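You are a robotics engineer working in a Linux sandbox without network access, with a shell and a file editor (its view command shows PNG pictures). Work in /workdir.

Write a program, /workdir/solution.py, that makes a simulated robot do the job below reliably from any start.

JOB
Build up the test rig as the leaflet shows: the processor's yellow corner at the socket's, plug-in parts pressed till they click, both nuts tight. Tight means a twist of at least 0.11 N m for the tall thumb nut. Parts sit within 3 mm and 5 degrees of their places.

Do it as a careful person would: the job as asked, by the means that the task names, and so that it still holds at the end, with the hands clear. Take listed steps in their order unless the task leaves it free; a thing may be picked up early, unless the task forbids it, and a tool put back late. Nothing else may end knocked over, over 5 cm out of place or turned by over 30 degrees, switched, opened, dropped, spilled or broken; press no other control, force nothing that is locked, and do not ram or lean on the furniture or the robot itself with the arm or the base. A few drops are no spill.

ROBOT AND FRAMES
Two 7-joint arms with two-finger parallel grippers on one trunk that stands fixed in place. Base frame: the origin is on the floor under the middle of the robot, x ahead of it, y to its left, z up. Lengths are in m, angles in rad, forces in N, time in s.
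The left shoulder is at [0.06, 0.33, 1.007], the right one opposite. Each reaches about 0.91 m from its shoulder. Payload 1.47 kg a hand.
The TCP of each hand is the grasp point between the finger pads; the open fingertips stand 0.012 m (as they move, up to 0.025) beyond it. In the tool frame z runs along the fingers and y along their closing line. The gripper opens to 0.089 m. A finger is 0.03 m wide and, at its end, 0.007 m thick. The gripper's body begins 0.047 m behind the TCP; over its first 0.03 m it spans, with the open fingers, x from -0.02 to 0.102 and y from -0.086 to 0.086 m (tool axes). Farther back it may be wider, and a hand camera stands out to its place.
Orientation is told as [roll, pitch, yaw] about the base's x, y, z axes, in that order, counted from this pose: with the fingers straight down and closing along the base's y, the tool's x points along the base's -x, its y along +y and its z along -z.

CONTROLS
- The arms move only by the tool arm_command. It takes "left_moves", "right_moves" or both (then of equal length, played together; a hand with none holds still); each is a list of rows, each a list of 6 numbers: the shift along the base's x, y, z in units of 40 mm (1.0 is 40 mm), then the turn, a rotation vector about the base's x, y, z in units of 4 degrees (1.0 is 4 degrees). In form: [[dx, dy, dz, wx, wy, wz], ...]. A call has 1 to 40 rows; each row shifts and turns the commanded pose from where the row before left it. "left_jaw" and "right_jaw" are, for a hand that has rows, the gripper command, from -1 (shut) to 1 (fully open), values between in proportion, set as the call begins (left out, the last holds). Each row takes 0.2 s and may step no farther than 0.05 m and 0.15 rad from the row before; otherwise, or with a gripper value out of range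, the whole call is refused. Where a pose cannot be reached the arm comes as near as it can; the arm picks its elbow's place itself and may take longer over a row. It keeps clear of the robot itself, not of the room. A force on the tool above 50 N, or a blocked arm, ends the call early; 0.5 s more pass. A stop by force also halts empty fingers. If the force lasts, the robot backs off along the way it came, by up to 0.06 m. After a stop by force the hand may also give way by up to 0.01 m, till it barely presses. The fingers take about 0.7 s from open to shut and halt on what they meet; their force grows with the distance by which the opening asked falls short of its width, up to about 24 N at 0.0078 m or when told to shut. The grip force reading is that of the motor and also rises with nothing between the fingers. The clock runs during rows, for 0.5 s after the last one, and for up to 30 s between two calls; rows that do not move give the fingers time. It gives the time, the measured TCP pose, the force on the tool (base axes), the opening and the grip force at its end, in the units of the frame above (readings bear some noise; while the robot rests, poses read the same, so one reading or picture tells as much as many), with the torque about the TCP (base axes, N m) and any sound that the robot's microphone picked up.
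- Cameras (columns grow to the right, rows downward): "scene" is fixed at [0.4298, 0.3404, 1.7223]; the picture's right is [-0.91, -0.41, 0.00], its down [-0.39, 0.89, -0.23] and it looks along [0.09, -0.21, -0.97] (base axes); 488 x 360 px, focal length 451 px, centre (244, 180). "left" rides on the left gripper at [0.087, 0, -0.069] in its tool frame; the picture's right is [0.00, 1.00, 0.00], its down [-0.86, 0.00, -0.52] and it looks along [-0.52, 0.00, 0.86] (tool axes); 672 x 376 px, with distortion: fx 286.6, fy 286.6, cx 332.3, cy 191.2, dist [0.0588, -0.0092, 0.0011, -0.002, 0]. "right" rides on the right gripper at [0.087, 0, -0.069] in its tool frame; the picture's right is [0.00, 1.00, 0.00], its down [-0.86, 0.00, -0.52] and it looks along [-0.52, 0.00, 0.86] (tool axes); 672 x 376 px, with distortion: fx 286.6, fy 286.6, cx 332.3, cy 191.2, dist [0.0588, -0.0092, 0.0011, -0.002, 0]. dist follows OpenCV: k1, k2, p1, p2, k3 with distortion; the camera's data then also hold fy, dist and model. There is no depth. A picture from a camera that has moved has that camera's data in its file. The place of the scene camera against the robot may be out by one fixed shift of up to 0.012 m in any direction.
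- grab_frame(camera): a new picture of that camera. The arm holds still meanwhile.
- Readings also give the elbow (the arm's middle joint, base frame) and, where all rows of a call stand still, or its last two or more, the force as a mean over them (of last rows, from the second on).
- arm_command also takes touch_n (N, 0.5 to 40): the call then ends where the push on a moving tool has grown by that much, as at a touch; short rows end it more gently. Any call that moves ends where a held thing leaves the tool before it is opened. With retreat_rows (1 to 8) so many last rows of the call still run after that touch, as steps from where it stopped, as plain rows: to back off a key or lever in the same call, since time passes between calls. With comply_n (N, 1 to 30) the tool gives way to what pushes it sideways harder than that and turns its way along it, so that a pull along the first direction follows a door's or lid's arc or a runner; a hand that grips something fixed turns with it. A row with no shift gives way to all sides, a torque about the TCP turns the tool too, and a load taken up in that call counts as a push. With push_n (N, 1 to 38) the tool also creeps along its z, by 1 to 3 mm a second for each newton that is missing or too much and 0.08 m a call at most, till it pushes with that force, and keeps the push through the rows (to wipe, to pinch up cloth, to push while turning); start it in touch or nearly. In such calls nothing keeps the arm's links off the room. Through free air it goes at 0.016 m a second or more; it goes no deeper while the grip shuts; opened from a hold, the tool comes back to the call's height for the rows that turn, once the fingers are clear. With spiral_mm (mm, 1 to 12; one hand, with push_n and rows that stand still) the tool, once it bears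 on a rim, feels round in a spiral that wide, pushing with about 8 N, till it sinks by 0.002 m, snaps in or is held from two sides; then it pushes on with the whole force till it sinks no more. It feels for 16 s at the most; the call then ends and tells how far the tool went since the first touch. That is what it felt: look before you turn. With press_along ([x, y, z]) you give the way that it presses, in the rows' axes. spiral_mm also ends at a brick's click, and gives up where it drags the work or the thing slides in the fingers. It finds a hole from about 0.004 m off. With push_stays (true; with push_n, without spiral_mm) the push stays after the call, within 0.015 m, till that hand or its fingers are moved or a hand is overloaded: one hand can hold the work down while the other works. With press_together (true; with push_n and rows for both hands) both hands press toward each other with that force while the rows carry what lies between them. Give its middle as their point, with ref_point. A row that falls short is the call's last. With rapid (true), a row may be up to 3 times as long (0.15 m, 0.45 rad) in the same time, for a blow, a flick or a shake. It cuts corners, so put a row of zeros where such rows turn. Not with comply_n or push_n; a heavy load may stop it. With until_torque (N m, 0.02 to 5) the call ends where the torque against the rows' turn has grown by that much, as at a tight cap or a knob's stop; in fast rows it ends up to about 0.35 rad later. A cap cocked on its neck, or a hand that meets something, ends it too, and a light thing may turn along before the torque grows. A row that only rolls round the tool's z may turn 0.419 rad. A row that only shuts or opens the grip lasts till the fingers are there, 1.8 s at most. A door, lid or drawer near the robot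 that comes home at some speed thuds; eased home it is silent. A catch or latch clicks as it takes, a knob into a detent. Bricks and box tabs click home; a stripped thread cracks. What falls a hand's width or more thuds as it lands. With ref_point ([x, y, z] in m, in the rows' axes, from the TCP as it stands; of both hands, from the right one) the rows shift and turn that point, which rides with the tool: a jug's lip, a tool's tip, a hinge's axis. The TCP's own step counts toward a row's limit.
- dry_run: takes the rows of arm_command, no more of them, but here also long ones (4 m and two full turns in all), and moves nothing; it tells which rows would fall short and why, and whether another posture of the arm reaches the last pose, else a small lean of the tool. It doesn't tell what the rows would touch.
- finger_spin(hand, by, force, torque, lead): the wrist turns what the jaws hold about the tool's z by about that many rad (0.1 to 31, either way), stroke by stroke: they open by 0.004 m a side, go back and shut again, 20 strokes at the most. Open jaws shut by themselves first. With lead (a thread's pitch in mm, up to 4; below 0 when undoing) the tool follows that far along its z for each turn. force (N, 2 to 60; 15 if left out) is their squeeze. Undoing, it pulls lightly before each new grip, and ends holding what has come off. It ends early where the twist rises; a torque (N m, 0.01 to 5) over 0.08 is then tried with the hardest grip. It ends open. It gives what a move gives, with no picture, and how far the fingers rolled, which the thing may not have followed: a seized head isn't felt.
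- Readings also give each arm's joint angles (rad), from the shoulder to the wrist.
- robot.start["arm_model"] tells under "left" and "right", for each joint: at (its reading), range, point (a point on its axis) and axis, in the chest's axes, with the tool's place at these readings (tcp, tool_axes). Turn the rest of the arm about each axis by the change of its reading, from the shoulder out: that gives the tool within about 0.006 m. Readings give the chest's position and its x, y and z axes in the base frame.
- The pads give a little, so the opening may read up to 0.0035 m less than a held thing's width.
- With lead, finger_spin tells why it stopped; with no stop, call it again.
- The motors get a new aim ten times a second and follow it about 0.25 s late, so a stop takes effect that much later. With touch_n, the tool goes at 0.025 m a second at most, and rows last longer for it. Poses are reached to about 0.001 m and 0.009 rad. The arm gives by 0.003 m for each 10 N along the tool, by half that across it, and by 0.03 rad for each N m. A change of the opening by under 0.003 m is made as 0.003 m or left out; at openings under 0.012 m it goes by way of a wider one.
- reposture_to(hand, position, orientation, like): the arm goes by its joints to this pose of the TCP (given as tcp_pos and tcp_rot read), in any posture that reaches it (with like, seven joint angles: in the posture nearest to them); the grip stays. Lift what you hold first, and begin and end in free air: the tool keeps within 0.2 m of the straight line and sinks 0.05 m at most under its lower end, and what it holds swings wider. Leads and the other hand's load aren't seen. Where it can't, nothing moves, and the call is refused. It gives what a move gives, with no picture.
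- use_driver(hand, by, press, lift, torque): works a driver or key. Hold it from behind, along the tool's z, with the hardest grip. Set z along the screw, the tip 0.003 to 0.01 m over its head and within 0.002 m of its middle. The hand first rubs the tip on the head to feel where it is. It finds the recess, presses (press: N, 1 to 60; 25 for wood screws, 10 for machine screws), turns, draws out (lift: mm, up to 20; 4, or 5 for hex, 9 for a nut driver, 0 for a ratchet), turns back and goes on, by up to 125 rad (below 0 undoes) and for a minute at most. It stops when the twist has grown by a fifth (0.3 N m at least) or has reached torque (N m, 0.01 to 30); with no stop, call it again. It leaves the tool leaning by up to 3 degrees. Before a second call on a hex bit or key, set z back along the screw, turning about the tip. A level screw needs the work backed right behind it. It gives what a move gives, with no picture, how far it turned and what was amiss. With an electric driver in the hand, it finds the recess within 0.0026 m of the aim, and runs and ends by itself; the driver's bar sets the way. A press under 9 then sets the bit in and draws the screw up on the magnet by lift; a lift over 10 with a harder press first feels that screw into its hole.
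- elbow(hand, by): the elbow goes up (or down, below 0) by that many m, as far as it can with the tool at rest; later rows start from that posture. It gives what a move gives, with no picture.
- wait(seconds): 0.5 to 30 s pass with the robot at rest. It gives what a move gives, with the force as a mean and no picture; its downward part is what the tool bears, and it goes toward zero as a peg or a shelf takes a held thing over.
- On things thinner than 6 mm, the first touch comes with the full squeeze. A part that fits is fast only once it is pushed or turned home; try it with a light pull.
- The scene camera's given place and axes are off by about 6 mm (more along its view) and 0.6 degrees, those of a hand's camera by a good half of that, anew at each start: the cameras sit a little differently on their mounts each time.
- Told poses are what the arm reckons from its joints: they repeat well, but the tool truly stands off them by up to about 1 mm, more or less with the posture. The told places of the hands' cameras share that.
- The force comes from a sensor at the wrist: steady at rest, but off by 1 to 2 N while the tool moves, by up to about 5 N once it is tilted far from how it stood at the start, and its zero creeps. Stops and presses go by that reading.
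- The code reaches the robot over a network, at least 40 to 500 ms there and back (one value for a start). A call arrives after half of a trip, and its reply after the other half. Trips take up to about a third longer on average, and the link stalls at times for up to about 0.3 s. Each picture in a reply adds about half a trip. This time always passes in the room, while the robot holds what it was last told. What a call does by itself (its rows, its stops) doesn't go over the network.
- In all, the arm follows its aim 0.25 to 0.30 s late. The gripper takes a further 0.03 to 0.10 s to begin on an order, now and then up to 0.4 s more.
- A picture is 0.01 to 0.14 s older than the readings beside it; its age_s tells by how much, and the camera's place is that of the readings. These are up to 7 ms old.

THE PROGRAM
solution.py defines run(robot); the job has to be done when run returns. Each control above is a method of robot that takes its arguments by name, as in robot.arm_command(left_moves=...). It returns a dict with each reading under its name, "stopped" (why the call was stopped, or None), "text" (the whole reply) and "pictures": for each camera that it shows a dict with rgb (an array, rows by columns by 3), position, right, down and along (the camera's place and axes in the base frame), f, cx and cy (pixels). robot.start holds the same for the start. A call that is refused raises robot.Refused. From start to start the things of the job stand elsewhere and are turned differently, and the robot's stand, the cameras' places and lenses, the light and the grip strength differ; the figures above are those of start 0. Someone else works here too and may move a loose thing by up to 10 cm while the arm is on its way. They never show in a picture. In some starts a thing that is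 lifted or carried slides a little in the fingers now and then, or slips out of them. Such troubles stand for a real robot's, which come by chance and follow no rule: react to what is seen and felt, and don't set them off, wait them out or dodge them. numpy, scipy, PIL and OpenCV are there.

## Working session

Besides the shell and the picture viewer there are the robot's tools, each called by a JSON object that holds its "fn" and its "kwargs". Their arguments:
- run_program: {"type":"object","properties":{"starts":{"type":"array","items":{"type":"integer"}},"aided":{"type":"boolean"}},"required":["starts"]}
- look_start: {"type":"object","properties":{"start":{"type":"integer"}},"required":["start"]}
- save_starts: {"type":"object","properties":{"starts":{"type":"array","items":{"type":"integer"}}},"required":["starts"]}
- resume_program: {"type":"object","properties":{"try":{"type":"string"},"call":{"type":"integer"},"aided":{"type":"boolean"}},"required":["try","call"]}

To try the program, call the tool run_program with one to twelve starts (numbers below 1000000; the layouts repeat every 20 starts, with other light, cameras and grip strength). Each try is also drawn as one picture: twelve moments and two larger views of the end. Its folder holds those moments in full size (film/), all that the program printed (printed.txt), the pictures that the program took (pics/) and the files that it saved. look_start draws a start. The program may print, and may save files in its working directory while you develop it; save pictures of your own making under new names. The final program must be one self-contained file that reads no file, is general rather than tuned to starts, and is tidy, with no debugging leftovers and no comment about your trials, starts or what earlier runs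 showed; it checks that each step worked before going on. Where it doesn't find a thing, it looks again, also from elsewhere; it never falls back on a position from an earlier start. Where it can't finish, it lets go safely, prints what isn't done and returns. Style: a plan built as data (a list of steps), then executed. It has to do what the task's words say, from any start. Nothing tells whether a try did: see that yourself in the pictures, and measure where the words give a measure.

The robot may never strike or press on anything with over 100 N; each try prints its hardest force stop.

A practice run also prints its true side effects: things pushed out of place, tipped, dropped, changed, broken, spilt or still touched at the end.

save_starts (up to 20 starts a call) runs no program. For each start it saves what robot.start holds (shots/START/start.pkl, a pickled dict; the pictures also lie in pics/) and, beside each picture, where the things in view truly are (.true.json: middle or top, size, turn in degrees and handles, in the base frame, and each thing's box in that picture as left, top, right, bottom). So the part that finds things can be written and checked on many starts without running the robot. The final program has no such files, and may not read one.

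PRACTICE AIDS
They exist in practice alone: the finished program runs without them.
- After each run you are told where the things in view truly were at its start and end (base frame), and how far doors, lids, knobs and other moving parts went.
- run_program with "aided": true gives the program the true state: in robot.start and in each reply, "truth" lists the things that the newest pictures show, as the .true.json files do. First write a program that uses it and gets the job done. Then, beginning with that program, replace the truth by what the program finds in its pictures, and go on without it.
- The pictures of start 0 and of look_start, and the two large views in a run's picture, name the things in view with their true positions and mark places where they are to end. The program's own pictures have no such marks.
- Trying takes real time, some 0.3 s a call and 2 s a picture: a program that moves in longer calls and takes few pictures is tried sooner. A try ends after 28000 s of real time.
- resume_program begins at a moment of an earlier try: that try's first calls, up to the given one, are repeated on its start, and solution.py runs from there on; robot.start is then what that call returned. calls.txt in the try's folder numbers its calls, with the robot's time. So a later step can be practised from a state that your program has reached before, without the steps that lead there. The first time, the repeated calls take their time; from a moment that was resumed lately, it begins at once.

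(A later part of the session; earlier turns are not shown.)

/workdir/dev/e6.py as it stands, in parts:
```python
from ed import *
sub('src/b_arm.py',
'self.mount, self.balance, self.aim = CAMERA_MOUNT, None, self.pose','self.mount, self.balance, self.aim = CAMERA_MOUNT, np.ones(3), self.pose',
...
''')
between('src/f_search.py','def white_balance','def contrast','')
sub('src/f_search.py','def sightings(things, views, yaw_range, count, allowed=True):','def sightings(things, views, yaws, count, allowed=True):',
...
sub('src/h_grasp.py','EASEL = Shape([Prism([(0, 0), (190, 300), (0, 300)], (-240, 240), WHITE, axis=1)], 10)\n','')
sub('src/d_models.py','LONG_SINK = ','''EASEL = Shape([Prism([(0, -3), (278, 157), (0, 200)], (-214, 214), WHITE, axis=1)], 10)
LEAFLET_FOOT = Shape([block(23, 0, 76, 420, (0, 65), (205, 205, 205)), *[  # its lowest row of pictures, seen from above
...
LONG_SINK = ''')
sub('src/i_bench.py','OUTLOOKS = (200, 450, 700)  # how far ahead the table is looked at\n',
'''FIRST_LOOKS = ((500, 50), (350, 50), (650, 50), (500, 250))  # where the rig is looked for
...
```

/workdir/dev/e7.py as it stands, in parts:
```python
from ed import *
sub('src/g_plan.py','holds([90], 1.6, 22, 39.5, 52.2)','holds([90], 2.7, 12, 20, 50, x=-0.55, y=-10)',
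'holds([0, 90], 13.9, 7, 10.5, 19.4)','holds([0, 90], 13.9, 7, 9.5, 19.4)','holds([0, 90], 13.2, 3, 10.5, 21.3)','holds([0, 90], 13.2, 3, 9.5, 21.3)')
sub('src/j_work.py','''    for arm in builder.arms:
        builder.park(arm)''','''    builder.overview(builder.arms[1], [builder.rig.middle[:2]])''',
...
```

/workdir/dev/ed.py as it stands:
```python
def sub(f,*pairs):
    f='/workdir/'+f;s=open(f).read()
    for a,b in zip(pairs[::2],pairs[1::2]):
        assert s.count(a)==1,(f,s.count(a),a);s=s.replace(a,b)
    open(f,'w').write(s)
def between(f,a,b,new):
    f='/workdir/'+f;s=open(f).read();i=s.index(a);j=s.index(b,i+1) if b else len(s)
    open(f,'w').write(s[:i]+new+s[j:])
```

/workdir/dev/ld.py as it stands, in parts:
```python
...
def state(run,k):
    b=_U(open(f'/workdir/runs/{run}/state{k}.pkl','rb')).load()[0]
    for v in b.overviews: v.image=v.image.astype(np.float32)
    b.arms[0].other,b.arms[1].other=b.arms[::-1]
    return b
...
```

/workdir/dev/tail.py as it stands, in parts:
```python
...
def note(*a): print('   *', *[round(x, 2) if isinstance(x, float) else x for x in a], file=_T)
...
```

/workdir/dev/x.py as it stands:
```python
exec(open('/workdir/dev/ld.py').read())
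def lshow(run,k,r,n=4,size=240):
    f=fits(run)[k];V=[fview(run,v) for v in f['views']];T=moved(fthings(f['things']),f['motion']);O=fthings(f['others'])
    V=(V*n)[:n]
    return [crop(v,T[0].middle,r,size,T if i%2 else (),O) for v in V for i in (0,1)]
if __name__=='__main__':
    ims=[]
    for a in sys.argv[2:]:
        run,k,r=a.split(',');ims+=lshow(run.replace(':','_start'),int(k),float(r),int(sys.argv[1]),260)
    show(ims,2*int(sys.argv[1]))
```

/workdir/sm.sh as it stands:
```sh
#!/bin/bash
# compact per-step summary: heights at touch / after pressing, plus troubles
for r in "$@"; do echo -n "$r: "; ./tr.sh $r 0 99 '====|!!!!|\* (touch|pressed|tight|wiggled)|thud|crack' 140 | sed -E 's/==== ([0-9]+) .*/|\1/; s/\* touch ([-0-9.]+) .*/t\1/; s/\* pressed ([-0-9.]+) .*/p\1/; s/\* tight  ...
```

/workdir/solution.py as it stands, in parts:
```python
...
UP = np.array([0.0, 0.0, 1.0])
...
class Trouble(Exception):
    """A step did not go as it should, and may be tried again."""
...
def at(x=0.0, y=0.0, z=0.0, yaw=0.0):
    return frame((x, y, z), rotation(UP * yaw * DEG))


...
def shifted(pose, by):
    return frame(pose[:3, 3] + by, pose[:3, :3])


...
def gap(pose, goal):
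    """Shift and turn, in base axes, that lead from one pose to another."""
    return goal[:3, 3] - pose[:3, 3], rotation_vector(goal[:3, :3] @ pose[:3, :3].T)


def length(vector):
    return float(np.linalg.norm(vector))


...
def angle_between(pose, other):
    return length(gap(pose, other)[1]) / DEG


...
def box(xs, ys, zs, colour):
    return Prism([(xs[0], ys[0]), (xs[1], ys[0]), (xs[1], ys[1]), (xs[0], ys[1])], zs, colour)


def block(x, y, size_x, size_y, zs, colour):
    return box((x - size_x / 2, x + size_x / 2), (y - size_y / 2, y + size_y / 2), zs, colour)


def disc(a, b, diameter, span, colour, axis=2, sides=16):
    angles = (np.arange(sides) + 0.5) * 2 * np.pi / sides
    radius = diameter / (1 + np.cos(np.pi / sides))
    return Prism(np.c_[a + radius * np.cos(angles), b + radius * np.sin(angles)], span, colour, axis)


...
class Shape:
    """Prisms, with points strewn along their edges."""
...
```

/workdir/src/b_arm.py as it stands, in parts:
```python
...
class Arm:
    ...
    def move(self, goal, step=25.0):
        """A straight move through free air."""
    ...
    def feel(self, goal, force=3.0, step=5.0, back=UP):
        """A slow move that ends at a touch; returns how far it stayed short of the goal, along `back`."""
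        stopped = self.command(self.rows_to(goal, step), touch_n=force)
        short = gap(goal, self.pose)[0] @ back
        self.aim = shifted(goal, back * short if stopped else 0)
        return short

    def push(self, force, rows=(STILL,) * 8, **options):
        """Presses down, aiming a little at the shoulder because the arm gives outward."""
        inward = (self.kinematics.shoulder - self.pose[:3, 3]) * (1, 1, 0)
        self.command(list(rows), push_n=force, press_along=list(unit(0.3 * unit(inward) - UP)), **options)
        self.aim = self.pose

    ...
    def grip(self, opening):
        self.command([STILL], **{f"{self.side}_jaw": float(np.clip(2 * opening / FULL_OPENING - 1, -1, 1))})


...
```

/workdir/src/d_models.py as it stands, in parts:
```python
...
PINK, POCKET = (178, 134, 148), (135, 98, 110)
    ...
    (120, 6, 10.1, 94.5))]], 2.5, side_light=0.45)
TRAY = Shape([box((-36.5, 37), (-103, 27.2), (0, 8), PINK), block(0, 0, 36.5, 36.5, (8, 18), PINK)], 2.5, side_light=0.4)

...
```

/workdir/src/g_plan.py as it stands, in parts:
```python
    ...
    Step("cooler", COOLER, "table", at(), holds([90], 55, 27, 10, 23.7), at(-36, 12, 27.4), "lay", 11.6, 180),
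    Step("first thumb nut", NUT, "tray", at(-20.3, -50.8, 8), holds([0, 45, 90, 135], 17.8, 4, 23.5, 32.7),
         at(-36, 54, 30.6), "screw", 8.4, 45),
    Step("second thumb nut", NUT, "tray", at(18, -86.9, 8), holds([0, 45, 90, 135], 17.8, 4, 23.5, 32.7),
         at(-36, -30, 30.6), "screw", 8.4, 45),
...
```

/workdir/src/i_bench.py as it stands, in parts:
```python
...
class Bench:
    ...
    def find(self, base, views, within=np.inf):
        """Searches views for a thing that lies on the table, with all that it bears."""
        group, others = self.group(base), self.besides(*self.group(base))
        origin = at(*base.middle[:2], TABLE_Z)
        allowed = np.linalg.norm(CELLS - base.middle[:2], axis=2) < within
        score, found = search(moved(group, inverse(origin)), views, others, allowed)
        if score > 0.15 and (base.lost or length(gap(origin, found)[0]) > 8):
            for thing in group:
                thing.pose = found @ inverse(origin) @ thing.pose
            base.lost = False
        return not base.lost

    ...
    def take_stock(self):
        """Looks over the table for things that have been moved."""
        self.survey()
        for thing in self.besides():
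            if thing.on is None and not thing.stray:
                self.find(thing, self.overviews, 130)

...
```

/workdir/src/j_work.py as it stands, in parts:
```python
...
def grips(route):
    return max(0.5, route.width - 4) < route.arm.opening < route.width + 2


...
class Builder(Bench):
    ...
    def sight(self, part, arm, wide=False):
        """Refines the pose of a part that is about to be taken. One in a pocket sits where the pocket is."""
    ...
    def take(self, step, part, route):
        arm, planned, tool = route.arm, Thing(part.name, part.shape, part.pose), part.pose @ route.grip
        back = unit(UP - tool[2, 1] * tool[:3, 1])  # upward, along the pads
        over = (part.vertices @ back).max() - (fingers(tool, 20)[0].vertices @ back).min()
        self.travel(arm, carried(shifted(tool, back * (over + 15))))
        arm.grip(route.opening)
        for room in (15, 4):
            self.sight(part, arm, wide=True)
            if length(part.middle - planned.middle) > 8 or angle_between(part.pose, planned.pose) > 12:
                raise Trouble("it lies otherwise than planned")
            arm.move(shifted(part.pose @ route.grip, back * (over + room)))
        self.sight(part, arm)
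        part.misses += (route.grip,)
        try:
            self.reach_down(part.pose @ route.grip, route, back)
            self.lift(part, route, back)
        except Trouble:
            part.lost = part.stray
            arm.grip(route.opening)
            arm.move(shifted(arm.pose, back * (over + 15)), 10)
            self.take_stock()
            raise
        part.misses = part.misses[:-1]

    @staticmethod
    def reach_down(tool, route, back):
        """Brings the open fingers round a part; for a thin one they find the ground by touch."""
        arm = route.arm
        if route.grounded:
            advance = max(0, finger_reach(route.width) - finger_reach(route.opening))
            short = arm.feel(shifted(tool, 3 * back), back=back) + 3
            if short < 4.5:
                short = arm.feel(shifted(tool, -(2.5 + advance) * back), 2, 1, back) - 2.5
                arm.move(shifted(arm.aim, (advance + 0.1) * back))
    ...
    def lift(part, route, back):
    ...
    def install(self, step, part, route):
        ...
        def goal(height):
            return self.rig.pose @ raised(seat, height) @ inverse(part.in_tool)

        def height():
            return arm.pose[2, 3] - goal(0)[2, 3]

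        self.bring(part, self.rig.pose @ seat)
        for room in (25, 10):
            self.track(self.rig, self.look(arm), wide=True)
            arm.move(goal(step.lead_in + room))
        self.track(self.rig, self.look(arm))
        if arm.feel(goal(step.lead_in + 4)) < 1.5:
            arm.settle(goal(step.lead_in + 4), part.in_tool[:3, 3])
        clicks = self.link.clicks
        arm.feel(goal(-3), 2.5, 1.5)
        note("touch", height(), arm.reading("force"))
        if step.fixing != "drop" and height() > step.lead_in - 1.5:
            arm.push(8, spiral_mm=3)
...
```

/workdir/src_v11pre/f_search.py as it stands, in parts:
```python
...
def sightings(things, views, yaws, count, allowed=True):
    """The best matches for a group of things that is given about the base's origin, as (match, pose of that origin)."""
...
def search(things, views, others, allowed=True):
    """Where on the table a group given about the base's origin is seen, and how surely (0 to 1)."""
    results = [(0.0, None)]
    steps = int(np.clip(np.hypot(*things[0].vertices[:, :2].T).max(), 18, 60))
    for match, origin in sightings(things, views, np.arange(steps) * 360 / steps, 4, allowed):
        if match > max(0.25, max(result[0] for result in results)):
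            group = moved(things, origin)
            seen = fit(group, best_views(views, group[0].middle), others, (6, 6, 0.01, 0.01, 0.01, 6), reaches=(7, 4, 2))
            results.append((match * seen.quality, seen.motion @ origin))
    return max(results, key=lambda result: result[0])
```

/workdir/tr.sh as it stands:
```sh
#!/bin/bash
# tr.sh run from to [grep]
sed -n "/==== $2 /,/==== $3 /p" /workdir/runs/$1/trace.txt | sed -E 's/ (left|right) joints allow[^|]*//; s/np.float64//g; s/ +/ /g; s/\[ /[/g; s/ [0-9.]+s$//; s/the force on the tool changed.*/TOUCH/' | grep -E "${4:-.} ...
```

```bash
cd /workdir; cp -r src src_v12; python - <<'E'
exec(open('/workdir/dev/ed.py').read())
sub('src/d_models.py','''TRAY = Shape([box((-36.5, 37), (-103, 27.2), (0, 8), PINK), block(0, 0, 36.5, 36.5, (8, 18), PINK)], 2.5, side_light=0.4)''',
'''PEGS = ((-20.3, -50.8), (18, -86.9))
TRAY = Shape([box((-36.5, 37), (-103, 27.2), (0, 8), PINK), block(0, 0, 36.5, 36.5, (8, 18), PINK),
              *[disc(*peg, 3.5, (8, 18), PINK, sides=6) for peg in PEGS]], 2.5, side_light=0.4)''')
sub('src/g_plan.py','at(-20.3, -50.8, 8)','at(*PEGS[0], 8)','at(18, -86.9, 8)','at(*PEGS[1], 8)')
sub('src/f_search.py','''    for match, origin in sightings(things, views, np.arange(steps) * 360 / steps, 4, allowed):
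''','''    found = [entry for half in (0, 180) for entry in sightings(things, views, half + np.arange(-90, 90, 360 / steps), 3, allowed)]
    for match, origin in sorted(found, key=lambda entry: -entry[0]):
''')
sub('src/i_bench.py','''        if score > 0.15 and (base.lost or length(gap(origin, found)[0]) > 8):
''','''        if score > 0.15 and base.lost or score > 0.3 and length(gap(origin, found)[0]) > 8:
''')
sub('src/b_arm.py','''    def push(self, force,''','''    def approach(self, goal, back=UP):
        """A move down among the things on the table."""
        if self.feel(goal, 5, 12, back) > 3:
            raise Trouble("the hand met something")

    def push(self, force,''')
between('src/j_work.py','''        for room in (15, 4):
            self.sight(part, arm, wide=True)''','''    @staticmethod
    def reach_down''','''        for height in (over + 15, over + 4, 0):
            self.sight(part, arm, wide=height > 0)
            if length(part.middle - planned.middle) > 8 or angle_between(part.pose, planned.pose) > 12:
                raise Trouble("it lies otherwise than planned")
            try:
                if height:
                    arm.approach(shifted(part.pose @ route.grip, back * height), back)
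                else:
                    self.reach_down(part.pose @ route.grip, route, back)
                    self.lift(part, route, back)
            except Trouble:
                part.misses, part.lost = (*part.misses, route.grip), part.stray
                arm.grip(route.opening)
                arm.move(shifted(arm.pose, back * (over + 15)), 10)
                self.take_stock()
                raise

''')
sub('src/j_work.py','return max(0.5, route.width - 4) < route.arm.opening','return max(0.5, route.width - max(4, route.width / 7)) < route.arm.opening',
'            arm.move(goal(step.lead_in + room))','            arm.approach(goal(step.lead_in + room))')
E
cat > mk.sh <<'E'
#!/bin/bash
# usage: mk.sh [until] [state.pkl] | mk.sh final
cd /workdir
if [ "$1" = final ]; then cat src/*.py | grep -v '^ *note(' > solution.py; else
( cat src/*.py; sed "s#@UNTIL@#${1:-99}#; s#@STATE@#$2#" dev/tail.py ) > solution.py; fi
python -m py_compile solution.py && wc -l solution.py
E
./mk.sh
```

```text
2241 solution.py
```

{"fn": "run_program", "kwargs": {"starts": [20,21,22,23]}}

```text
start 20: the program ran to its end; ended at 1317 s after 551 calls; force stops 0; side effects: none; picture: runs/014_start20/film.png
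truly, at the start (base frame, m): test rig middle [0.565, 0.115, 0.76], turned -90.0 degrees; test processor middle [0.426, -0.039, 0.76], turned -91.0 degrees; processor cooler middle [0.551, -0.09, 0.752], turned 20.0 degrees; memory module middle [0.545, 0.324, 0.765], turned 178.0 degrees; memory module middle [0.587, 0.322, 0.765], turned 178.0 degrees; graphics card middle [0.679, 0.319, 0.783], turned -92.0 degrees; network card middle [0.628, 0.355, 0.778], turned -92.0 degrees; flash drive middle [0.63, 0.274, 0.788], turned -92.0 degrees; round beeper middle [0.446, 0.37, 0.758], turned -92.0 degrees; start module middle [0.443, 0.29, 0.759], turned -92.0 degrees; code display middle [0.494, 0.369, 0.765], turned -92.0 degrees; clock module middle [0.492, 0.289, 0.765], turned -92.0 degrees; square heat sink middle [0.412, 0.15, 0.747], turned -100.0 degrees; long heat sink middle [0.746, -0.027, 0.746], turned 117.0 degrees; tall thumb nut middle [0.405, -0.09, 0.764], turned 89.0 degrees; tall thumb nut middle [0.442, -0.126, 0.764], turned 89.0 degrees
truly, at the end (base frame, m): test rig middle [0.565, 0.115, 0.76], turned -90.0 degrees; processor cooler middle [0.528, 0.126, 0.779], turned 90.0 degrees; memory module middle [0.535, 0.031, 0.778], turned -90.0 degrees; memory module middle [0.535, 0.053, 0.778], turned -90.0 degrees; graphics card middle [0.659, 0.127, 0.796], turned -90.0 degrees; network card middle [0.62, 0.164, 0.791], turned -90.0 degrees; flash drive middle [0.631, 0.042, 0.801], turned -90.0 degrees; round beeper middle [0.468, 0.186, 0.771], turned -90.0 degrees; start module middle [0.468, 0.152, 0.771], turned -90.0 degrees; code display middle [0.467, 0.117, 0.778], turned -90.0 degrees; clock module middle [0.467, 0.078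, 0.778], turned -90.0 degrees; square heat sink middle [0.62, 0.093, 0.767], turned -180.0 degrees; long heat sink middle [0.58, 0.127, 0.769], turned 90.0 degrees; tall thumb nut middle [0.528, 0.169, 0.787], turned -136.0 degrees; tall thumb nut middle [0.529, 0.085, 0.787], turned -23.0 degrees; cooler fan middle [0.528, 0.126, 0.794], turned 90.0 degrees
long heat sink: the long heat sink is not where it was
cooler: it slipped out of the fingers
cooler: it slipped out of the fingers
cpu 250

start 21: the program ran to its end; ended at 1236 s after 500 calls; force stops 0; side effects: none; picture: runs/014_start21/film.png
truly, at the start (base frame, m): test rig middle [0.465, -0.035, 0.76], turned -90.0 degrees; test processor middle [0.31, -0.186, 0.76], turned -92.0 degrees; processor cooler middle [0.407, -0.24, 0.752], turned 102.0 degrees; memory module middle [0.433, 0.181, 0.765], turned -177.0 degrees; memory module middle [0.475, 0.183, 0.765], turned -177.0 degrees; graphics card middle [0.568, 0.187, 0.783], turned -87.0 degrees; network card middle [0.514, 0.218, 0.778], turned -87.0 degrees; flash drive middle [0.522, 0.138, 0.788], turned -87.0 degrees; round beeper middle [0.332, 0.22, 0.758], turned -87.0 degrees; start module middle [0.335, 0.14, 0.759], turned -87.0 degrees; code display middle [0.379, 0.222, 0.765], turned -87.0 degrees; clock module middle [0.383, 0.142, 0.765], turned -87.0 degrees; square heat sink middle [0.498, -0.213, 0.747], turned 92.0 degrees; long heat sink middle [0.629, -0.093, 0.746], turned 45.0 degrees; tall thumb nut middle [0.288, -0.236, 0.764], turned 88.0 degrees; tall thumb nut middle [0.324, -0.273, 0.764], turned 88.0 degrees
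truly, at the end (base frame, m): test rig middle [0.464, -0.036, 0.76], turned -90.0 degrees; processor cooler middle [0.429, -0.025, 0.779], turned 91.0 degrees; memory module middle [0.435, -0.12, 0.778], turned -90.0 degrees; memory module middle [0.434, -0.098, 0.778], turned -89.0 degrees; graphics card middle [0.558, -0.023, 0.796], turned -89.0 degrees; network card middle [0.519, 0.014, 0.791], turned -89.0 degrees; flash drive middle [0.531, -0.108, 0.801], turned -90.0 degrees; round beeper middle [0.367, 0.035, 0.771], turned -89.0 degrees; start module middle [0.368, 0.001, 0.771], turned -90.0 degrees; code display middle [0.366, -0.034, 0.778], turned -90.0 degrees; clock module middle [0.367, -0.073, 0.778], turned -90.0 degrees; square heat sink middle [0.519, -0.057, 0.767], turned -180.0 degrees; long heat sink middle [0.479, -0.024, 0.769], turned 91.0 degrees; tall thumb nut middle [0.428, 0.018, 0.787], turned 69.0 degrees; tall thumb nut middle [0.428, -0.066, 0.787], turned 58.0 degrees; cooler fan middle [0.429, -0.025, 0.794], turned 1.0 degrees
cpu 180

start 22: the program ran to its end; ended at 1308 s after 507 calls; force stops 0; side effects: none; picture: runs/014_start22/film.png
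truly, at the start (base frame, m): test rig middle [0.459, 0.066, 0.76], turned -88.0 degrees; test processor middle [0.307, -0.102, 0.76], turned -86.0 degrees; processor cooler middle [0.497, -0.118, 0.752], turned -115.0 degrees; memory module middle [0.463, 0.286, 0.765], turned -180.0 degrees; memory module middle [0.505, 0.286, 0.765], turned -180.0 degrees; graphics card middle [0.597, 0.286, 0.783], turned -90.0 degrees; network card middle [0.545, 0.319, 0.778], turned -90.0 degrees; flash drive middle [0.55, 0.239, 0.788], turned -90.0 degrees; round beeper middle [0.362, 0.328, 0.758], turned -90.0 degrees; start module middle [0.363, 0.248, 0.759], turned -90.0 degrees; code display middle [0.41, 0.328, 0.765], turned -90.0 degrees; clock module middle [0.411, 0.248, 0.765], turned -90.0 degrees; square heat sink middle [0.639, 0.025, 0.747], turned 44.0 degrees; long heat sink middle [0.694, -0.142, 0.746], turned 102.0 degrees; tall thumb nut middle [0.291, -0.154, 0.764], turned 94.0 degrees; tall thumb nut middle [0.332, -0.187, 0.764], turned 94.0 degrees
truly, at the end (base frame, m): test rig middle [0.459, 0.066, 0.76], turned -87.0 degrees; processor cooler middle [0.422, 0.077, 0.779], turned -87.0 degrees; memory module middle [0.433, -0.019, 0.778], turned -87.0 degrees; memory module middle [0.432, 0.003, 0.778], turned -87.0 degrees; graphics card middle [0.553, 0.082, 0.796], turned -88.0 degrees; network card middle [0.512, 0.118, 0.791], turned -87.0 degrees; flash drive middle [0.528, -0.004, 0.801], turned -87.0 degrees; round beeper middle [0.36, 0.134, 0.771], turned -88.0 degrees; start module middle [0.361, 0.1, 0.772], turned -88.0 degrees; code display middle [0.361, 0.065, 0.778], turned -87.0 degrees; clock module middle [0.363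, 0.026, 0.778], turned -88.0 degrees; square heat sink middle [0.515, 0.047, 0.767], turned -177.0 degrees; long heat sink middle [0.473, 0.079, 0.769], turned 93.0 degrees; tall thumb nut middle [0.421, 0.118, 0.787], turned -30.0 degrees; tall thumb nut middle [0.424, 0.035, 0.787], turned 67.0 degrees; cooler fan middle [0.422, 0.077, 0.794], turned -87.0 degrees
cpu 176

start 23: the program ran to its end; ended at 1219 s after 516 calls; force stops 0; side effects: none; picture: runs/014_start23/film.png
truly, at the start (base frame, m): test rig middle [0.405, 0.068, 0.76], turned -88.0 degrees; test processor middle [0.27, -0.092, 0.76], turned -90.0 degrees; processor cooler middle [0.378, -0.146, 0.752], turned -105.0 degrees; memory module middle [0.436, 0.276, 0.765], turned -180.0 degrees; memory module middle [0.478, 0.276, 0.765], turned -180.0 degrees; graphics card middle [0.571, 0.276, 0.783], turned -90.0 degrees; network card middle [0.518, 0.309, 0.778], turned -90.0 degrees; flash drive middle [0.523, 0.229, 0.788], turned -90.0 degrees; round beeper middle [0.336, 0.319, 0.758], turned -90.0 degrees; start module middle [0.336, 0.239, 0.759], turned -90.0 degrees; code display middle [0.384, 0.319, 0.765], turned -90.0 degrees; clock module middle [0.384, 0.239, 0.765], turned -90.0 degrees; square heat sink middle [0.595, 0.137, 0.747], turned 3.0 degrees; long heat sink middle [0.602, 0.062, 0.746], turned -114.0 degrees; tall thumb nut middle [0.25, -0.143, 0.764], turned 90.0 degrees; tall thumb nut middle [0.288, -0.179, 0.764], turned 90.0 degrees
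truly, at the end (base frame, m): test rig middle [0.404, 0.068, 0.76], turned -88.0 degrees; processor cooler middle [0.367, 0.078, 0.779], turned 93.0 degrees; memory module middle [0.377, -0.017, 0.778], turned -88.0 degrees; memory module middle [0.376, 0.005, 0.778], turned -88.0 degrees; graphics card middle [0.498, 0.083, 0.796], turned -88.0 degrees; network card middle [0.457, 0.119, 0.791], turned -88.0 degrees; flash drive middle [0.473, -0.003, 0.801], turned -88.0 degrees; round beeper middle [0.305, 0.136, 0.771], turned -87.0 degrees; start module middle [0.307, 0.102, 0.771], turned -88.0 degrees; code display middle [0.306, 0.067, 0.778], turned -88.0 degrees; clock module middle [0.308, 0.028, 0.779], turned -88.0 degrees; square heat sink middle [0.46, 0.048, 0.767], turned 2.0 degrees; long heat sink middle [0.418, 0.08, 0.769], turned 92.0 degrees; tall thumb nut middle [0.366, 0.12, 0.787], turned 110.0 degrees; tall thumb nut middle [0.369, 0.036, 0.787], turned 118.0 degrees; cooler fan middle [0.367, 0.078, 0.794], turned 2.0 degrees
cpu 165
```

```bash
cd /workdir; ./sm.sh 014_start20 014_start21 014_start22 014_start23; grep -h 'seated\|fing l\|fing r' runs/014_start2[0-3]/trace.txt | grep -v fit# | cut -c1-330 | sed -E 's/ +/ /g; s/\{.*\}.* w [0-9.]+//' | head -40; cat runs/014_start20/printed.txt | tail -20 | cut -c1-300
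```

```text
014_start20: |0 !!!! long heat sink: the long heat sink is not where it was t-0.3 * pressed -2.5 |1 t-0.4 * pressed -1.7 |2 t3.6 * pressed 3.6 |3 !!!! cooler: it slipped out of the fingers heard: thud !!!! cooler: it slipped out of the fingers t-0.1 * pressed -0.1 |4 t3.7 * pressed -2.5 |5 t4.9 * pressed 1.3 |6 t7.0 * pressed 2.6 |7 t0.6 * pressed -0.6 |8 t1.0 * pressed -0.1 |9 t6.3 * pressed 0.1 |10 t5.7 * pressed 1.2 |11 t8.0 * pressed -0.0 |12 t4.5 * pressed -1.7 |13 t6.0 * pressed 0.3 |14 t0.9 * pressed -0.4 |15 t-0.2 * pressed -1.4 
014_start21: |0 t-1.1 * pressed -2.8 |1 t0.4 * pressed -1.0 |2 t3.6 * pressed 3.6 |3 t0.5 * pressed 0.5 |4 t8.0 * pressed -0.0 |5 t7.6 * pressed -0.1 |6 t0.8 * pressed -0.5 |7 t0.8 * pressed -0.4 |8 t1.0 * pressed -0.3 |9 t7.1 * pressed -0.7 |10 t0.9 * pressed -0.1 |11 t5.8 * pressed -1.0 |12 t-0.1 * pressed -1.9 |13 t1.3 * pressed 0.0 |14 t0.7 * pressed -0.5 |15 t0.0 * pressed -1.1 
014_start22: |0 t0.6 * pressed -0.9 |1 t-0.0 * pressed -1.3 |2 t4.8 * pressed 4.8 |3 t4.9 * pressed 4.9 |4 t6.4 * pressed 1.5 |5 t9.1 * pressed 1.5 |6 t2.1 * pressed -0.5 |7 t2.4 * pressed -0.3 |8 t5.1 * pressed 3.4 |9 t6.3 * pressed -0.7 |10 t0.6 * pressed -0.6 |11 t7.9 * pressed 0.9 |12 t1.4 * pressed -1.3 |13 t6.8 * pressed 0.2 |14 t1.3 * pressed -0.0 |15 t0.5 * pressed -1.0 
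014_start23: |0 t0.2 * pressed -1.0 |1 t0.5 * pressed -1.1 |2 t4.3 * pressed 4.3 |3 t0.3 * pressed 0.3 |4 t7.6 * pressed -1.4 |5 t5.1 * pressed -0.1 |6 t0.9 * pressed -0.3 |7 t2.5 * pressed -0.9 |8 t1.1 * pressed -0.1 |9 t7.7 * pressed 0.9 |10 t0.3 * pressed -0.6 |11 t6.2 * pressed -0.6 |12 t1.6 * pressed -0.1 |13 t2.4 * pressed 0.8 |14 t0.7 * pressed -0.4 |15 t0.4 * pressed -0.9 
 * seated 0.96 [ 0.29 -0.01 0.41 -0.39 0.61 -0.35]
 * seated 0.73 [ 0.55 -0.18 0.07 -0.06 0.27 -0.15]
241 572s fing l  fingers rolled: 20.263 | strokes: 8
242 648s fing l  fingers rolled: 16.877 | strokes: 8 | stopped: the twist at the wrist rose to the torque asked for
 * seated 0.91 [-0.19 -0.13 -0.27 -0.22 0.3 3.54]
272 755s fing r  fingers rolled: 17.279 | strokes: 7
273 824s fing r  fingers rolled: 18.85 | strokes: 7
274 847s fing r  fingers rolled: 2.147 | strokes: 3 | stopped: the twist at the wrist rose to the torque asked for
 * seated 0.85 [ 0.45 0.24 -0.22 -0.34 0.37 0.23]
 * seated 0.94 [-0.23 -0.25 0.64 -0.76 0.47 0.1 ]
 * seated 0.73 [ 0.51 -0.31 0.16 0.23 0.35 0.05]
186 442s fing r  fingers rolled: 19.024 | strokes: 7
187 510s fing r  fingers rolled: 18.85 | strokes: 7
188 532s fing r  fingers rolled: 0.768 | strokes: 2 | stopped: the twist at the wrist rose to the torque asked for
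 * seated 0.91 [-0.02 -0.22 -0.45 0.36 -0.18 1.35]
221 653s fing r  fingers rolled: 18.675 | strokes: 7
222 723s fing r  fingers rolled: 18.675 | strokes: 7
223 745s fing r  fingers rolled: 1.082 | strokes: 3 | stopped: the twist at the wrist rose to the torque asked for
 * seated 0.85 [-0.27 0.17 -0.52 -0.13 -0.62 -1.21]
 * seated 0.95 [ 0.35 0.06 0.44 -1.3 -0.01 0.44]
 * seated 0.71 [-0.25 0.58 0.12 0.27 -0.07 0.33]
185 452s fing l  fingers rolled: 18.151 | strokes: 7
186 520s fing l  fingers rolled: 18.85 | strokes: 7
187 554s fing l  fingers rolled: 3.84 | strokes: 4 | stopped: the twist at the wrist rose to the torque asked for
 * seated 0.85 [ 0.48 -0.21 -0.34 0.07 -0.66 -0.61]
221 685s fing r  fingers rolled: 20.595 | strokes: 7
222 761s fing r  fingers rolled: 17.75 | strokes: 8 | stopped: the twist at the wrist rose to the torque asked for
 * seated 0.86 [ 0.29 0.31 0.16 -0.72 0.32 4.37]
 * seated 0.97 [ 0.1 0.11 0.64 0.21 -0.65 0.05]
 * seated 0.73 [ 0.07 -0.47 -0.33 -0.12 -0.15 0.29]
194 443s fing l  fingers rolled: 18.151 | strokes: 7
195 511s fing l  fingers rolled: 18.85 | strokes: 7
196 532s fing l  fingers rolled: 1.466 | strokes: 3 | stopped: the twist at the wrist rose to the torque asked for
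 * seated 0.89 [ 0.18 -0.29 -0.04 0.19 0.16 -0.01]
227 647s fing r  fingers rolled: 19.897 | strokes: 7
228 723s fing r  fingers rolled: 18.204 | strokes: 8 | stopped: the twist at the wrist rose to the torque asked for
 * seated 0.84 [ 0.05 0.14 -0.24 -0.2 -0. -2.24]
long heat sink: the long heat sink is not where it was
cooler: it slipped out of the fingers
cooler: it slipped out of the fingers
cpu 250
```

View /workdir/runs/014_start20/film.png

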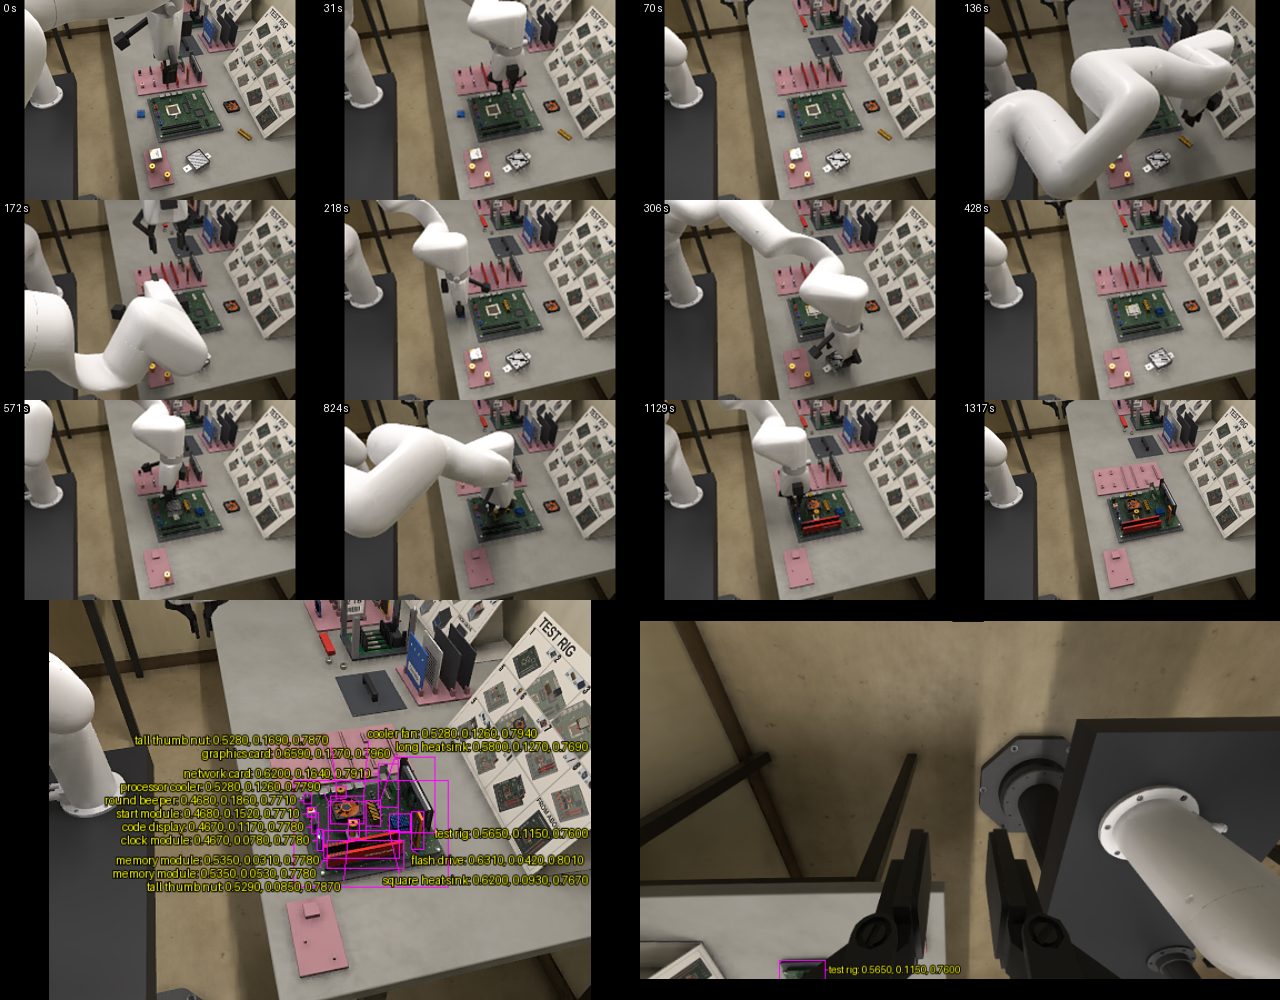

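```bash
cd /workdir; ls runs/014_start20 | grep -v '^p[0-9]\|^state' | tr '\n' ' '; cd dev; python x.py 3 013:11,172,90 013:11,179,90 013:11,198,90 013:11,205,90 013:11,258,70 013:11,278,70; cd ..; ./tr.sh 013_start11 13 14 ' pic |!!!|locate|short|touch_n|jaw' 150 | awk '/ pic /{s=$0; sub(/^[0-9]+ pic [a-z]+/,"",s); if(s!=p)print; p=s; next}{print}' | tail -42
```

```text
calls.txt film film.png fits.pkl pics printed.txt solution.py trace.txt 394 780s arm_ l {'left_jaw': -0.4} [502.8 192.7 875.6] F [-0.9 -0.4 1. ] w 26.2 
395 pic left ([0.503, 0.188, 0.783], -88.0, 2)
400 788s arm_ l {'touch_n': 3.0} [500.3 192.6 807.8] F [-0.7 -0.7 0.8] w 26.2 
 * short -0.17
401 789s arm_ l {'left_jaw': -1.0} [500.6 192.5 808.1] F [0. -0.8 1.1] w 12.9 
405 794s arm_ l {'left_jaw': -0.21} [498.5 72.7 910.8] F [-0.6 -0.8 0.7] w 35.3 heard: thud
!!!! graphics card: DELIBERATE DROP
406 796s arm_ l {'left_jaw': -1.0} [498.4 72.3 910.7] F [-0.7 -0.5 1.1] w 0.0 
408 pic left ([0.479, 0.076, 0.76], 8.0, 71)
 * locate#172 q0.74 s2341410 [478.62 77.08 758.97] tilt 71
416 843s arm_ l {'left_jaw': -0.68} [527.8 59.5 879.1] F [-0.4 -0.4 0.7] w 14.1 
422 850s arm_ l {'touch_n': 3.0} [528.3 58.8 791.7] F [-1.2 0.6 1.6] w 14.1 stopped in row 7 (left hand): TOUCH
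 * short 6.39
423 850s arm_ l {'left_jaw': -0.68} [528.1 59.3 792.5] F [-0.7 -0.3 2.3] w 14.1 
427 pic left ([0.48, 0.079, 0.759], 4.0, 70)
!!!! graphics card: the fingers met something on the way to it
 * locate#179 q0.71 s2301537 [480.23 79.35 758.28] tilt 69
445 944s arm_ l {'left_jaw': 0.43} [544.1 84.1 877.5] F [-1. 0. 0.7] w 63.5 
451 951s arm_ l {'touch_n': 3.0} [545.1 84.2 773. ] F [-0.9 -0.2 0.7] w 63.5 
452 955s arm_ l {'touch_n': 2} [545.4 84.5 766.8] F [-1. -0.5 1.6] w 63.5 stopped in row 8 (left hand): TOUCH
 * short -1.67
454 957s arm_ l {'left_jaw': -1.0} [545.1 84.7 769.2] F [-0.7 0. 1.3] w 54.3 
!!!! graphics card: it slipped out of the fingers
458 963s arm_ l {'left_jaw': -1.0} [483. 37.6 945.9] F [-1.2 -0.1 0.8] w 0.0 
460 pic left ([0.452, 0.08, 0.765], 1.0, 39)
 * locate#186 q0.35 s-53164 [445.61 79.36 739.58] tilt 81
 * locate#187 q0.74 s3254 [454.08 81.1 738.82] tilt 32
 * locate#198 q0.67 s253523 [452.71 82.93 765.6 ] tilt 45
487 1072s arm_ r {'right_jaw': -0.6} [496.6 64.7 878.8] F [-0.5 -0.8 0.3] w 18.2 
493 1077s arm_ r {'touch_n': 3.0} [494.1 64.1 806.4] F [-0.2 -0.8 -0.3] w 18.2 stopped in row 7 (right hand): TOUCH
 * short 10.91
494 1078s arm_ r {'right_jaw': -0.6} [494.7 64.3 807.8] F [-0.4 -0.6 0.5] w 18.2 
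499 pic left ([0.452, 0.08, 0.764], -1.0, 42)
!!!! graphics card: the fingers met something on the way to it
 * locate#205 q0.59 s4614 [454.6 81.84 738.1 ] tilt 81
!!!! FAILED graphics card there is no way to move it
```

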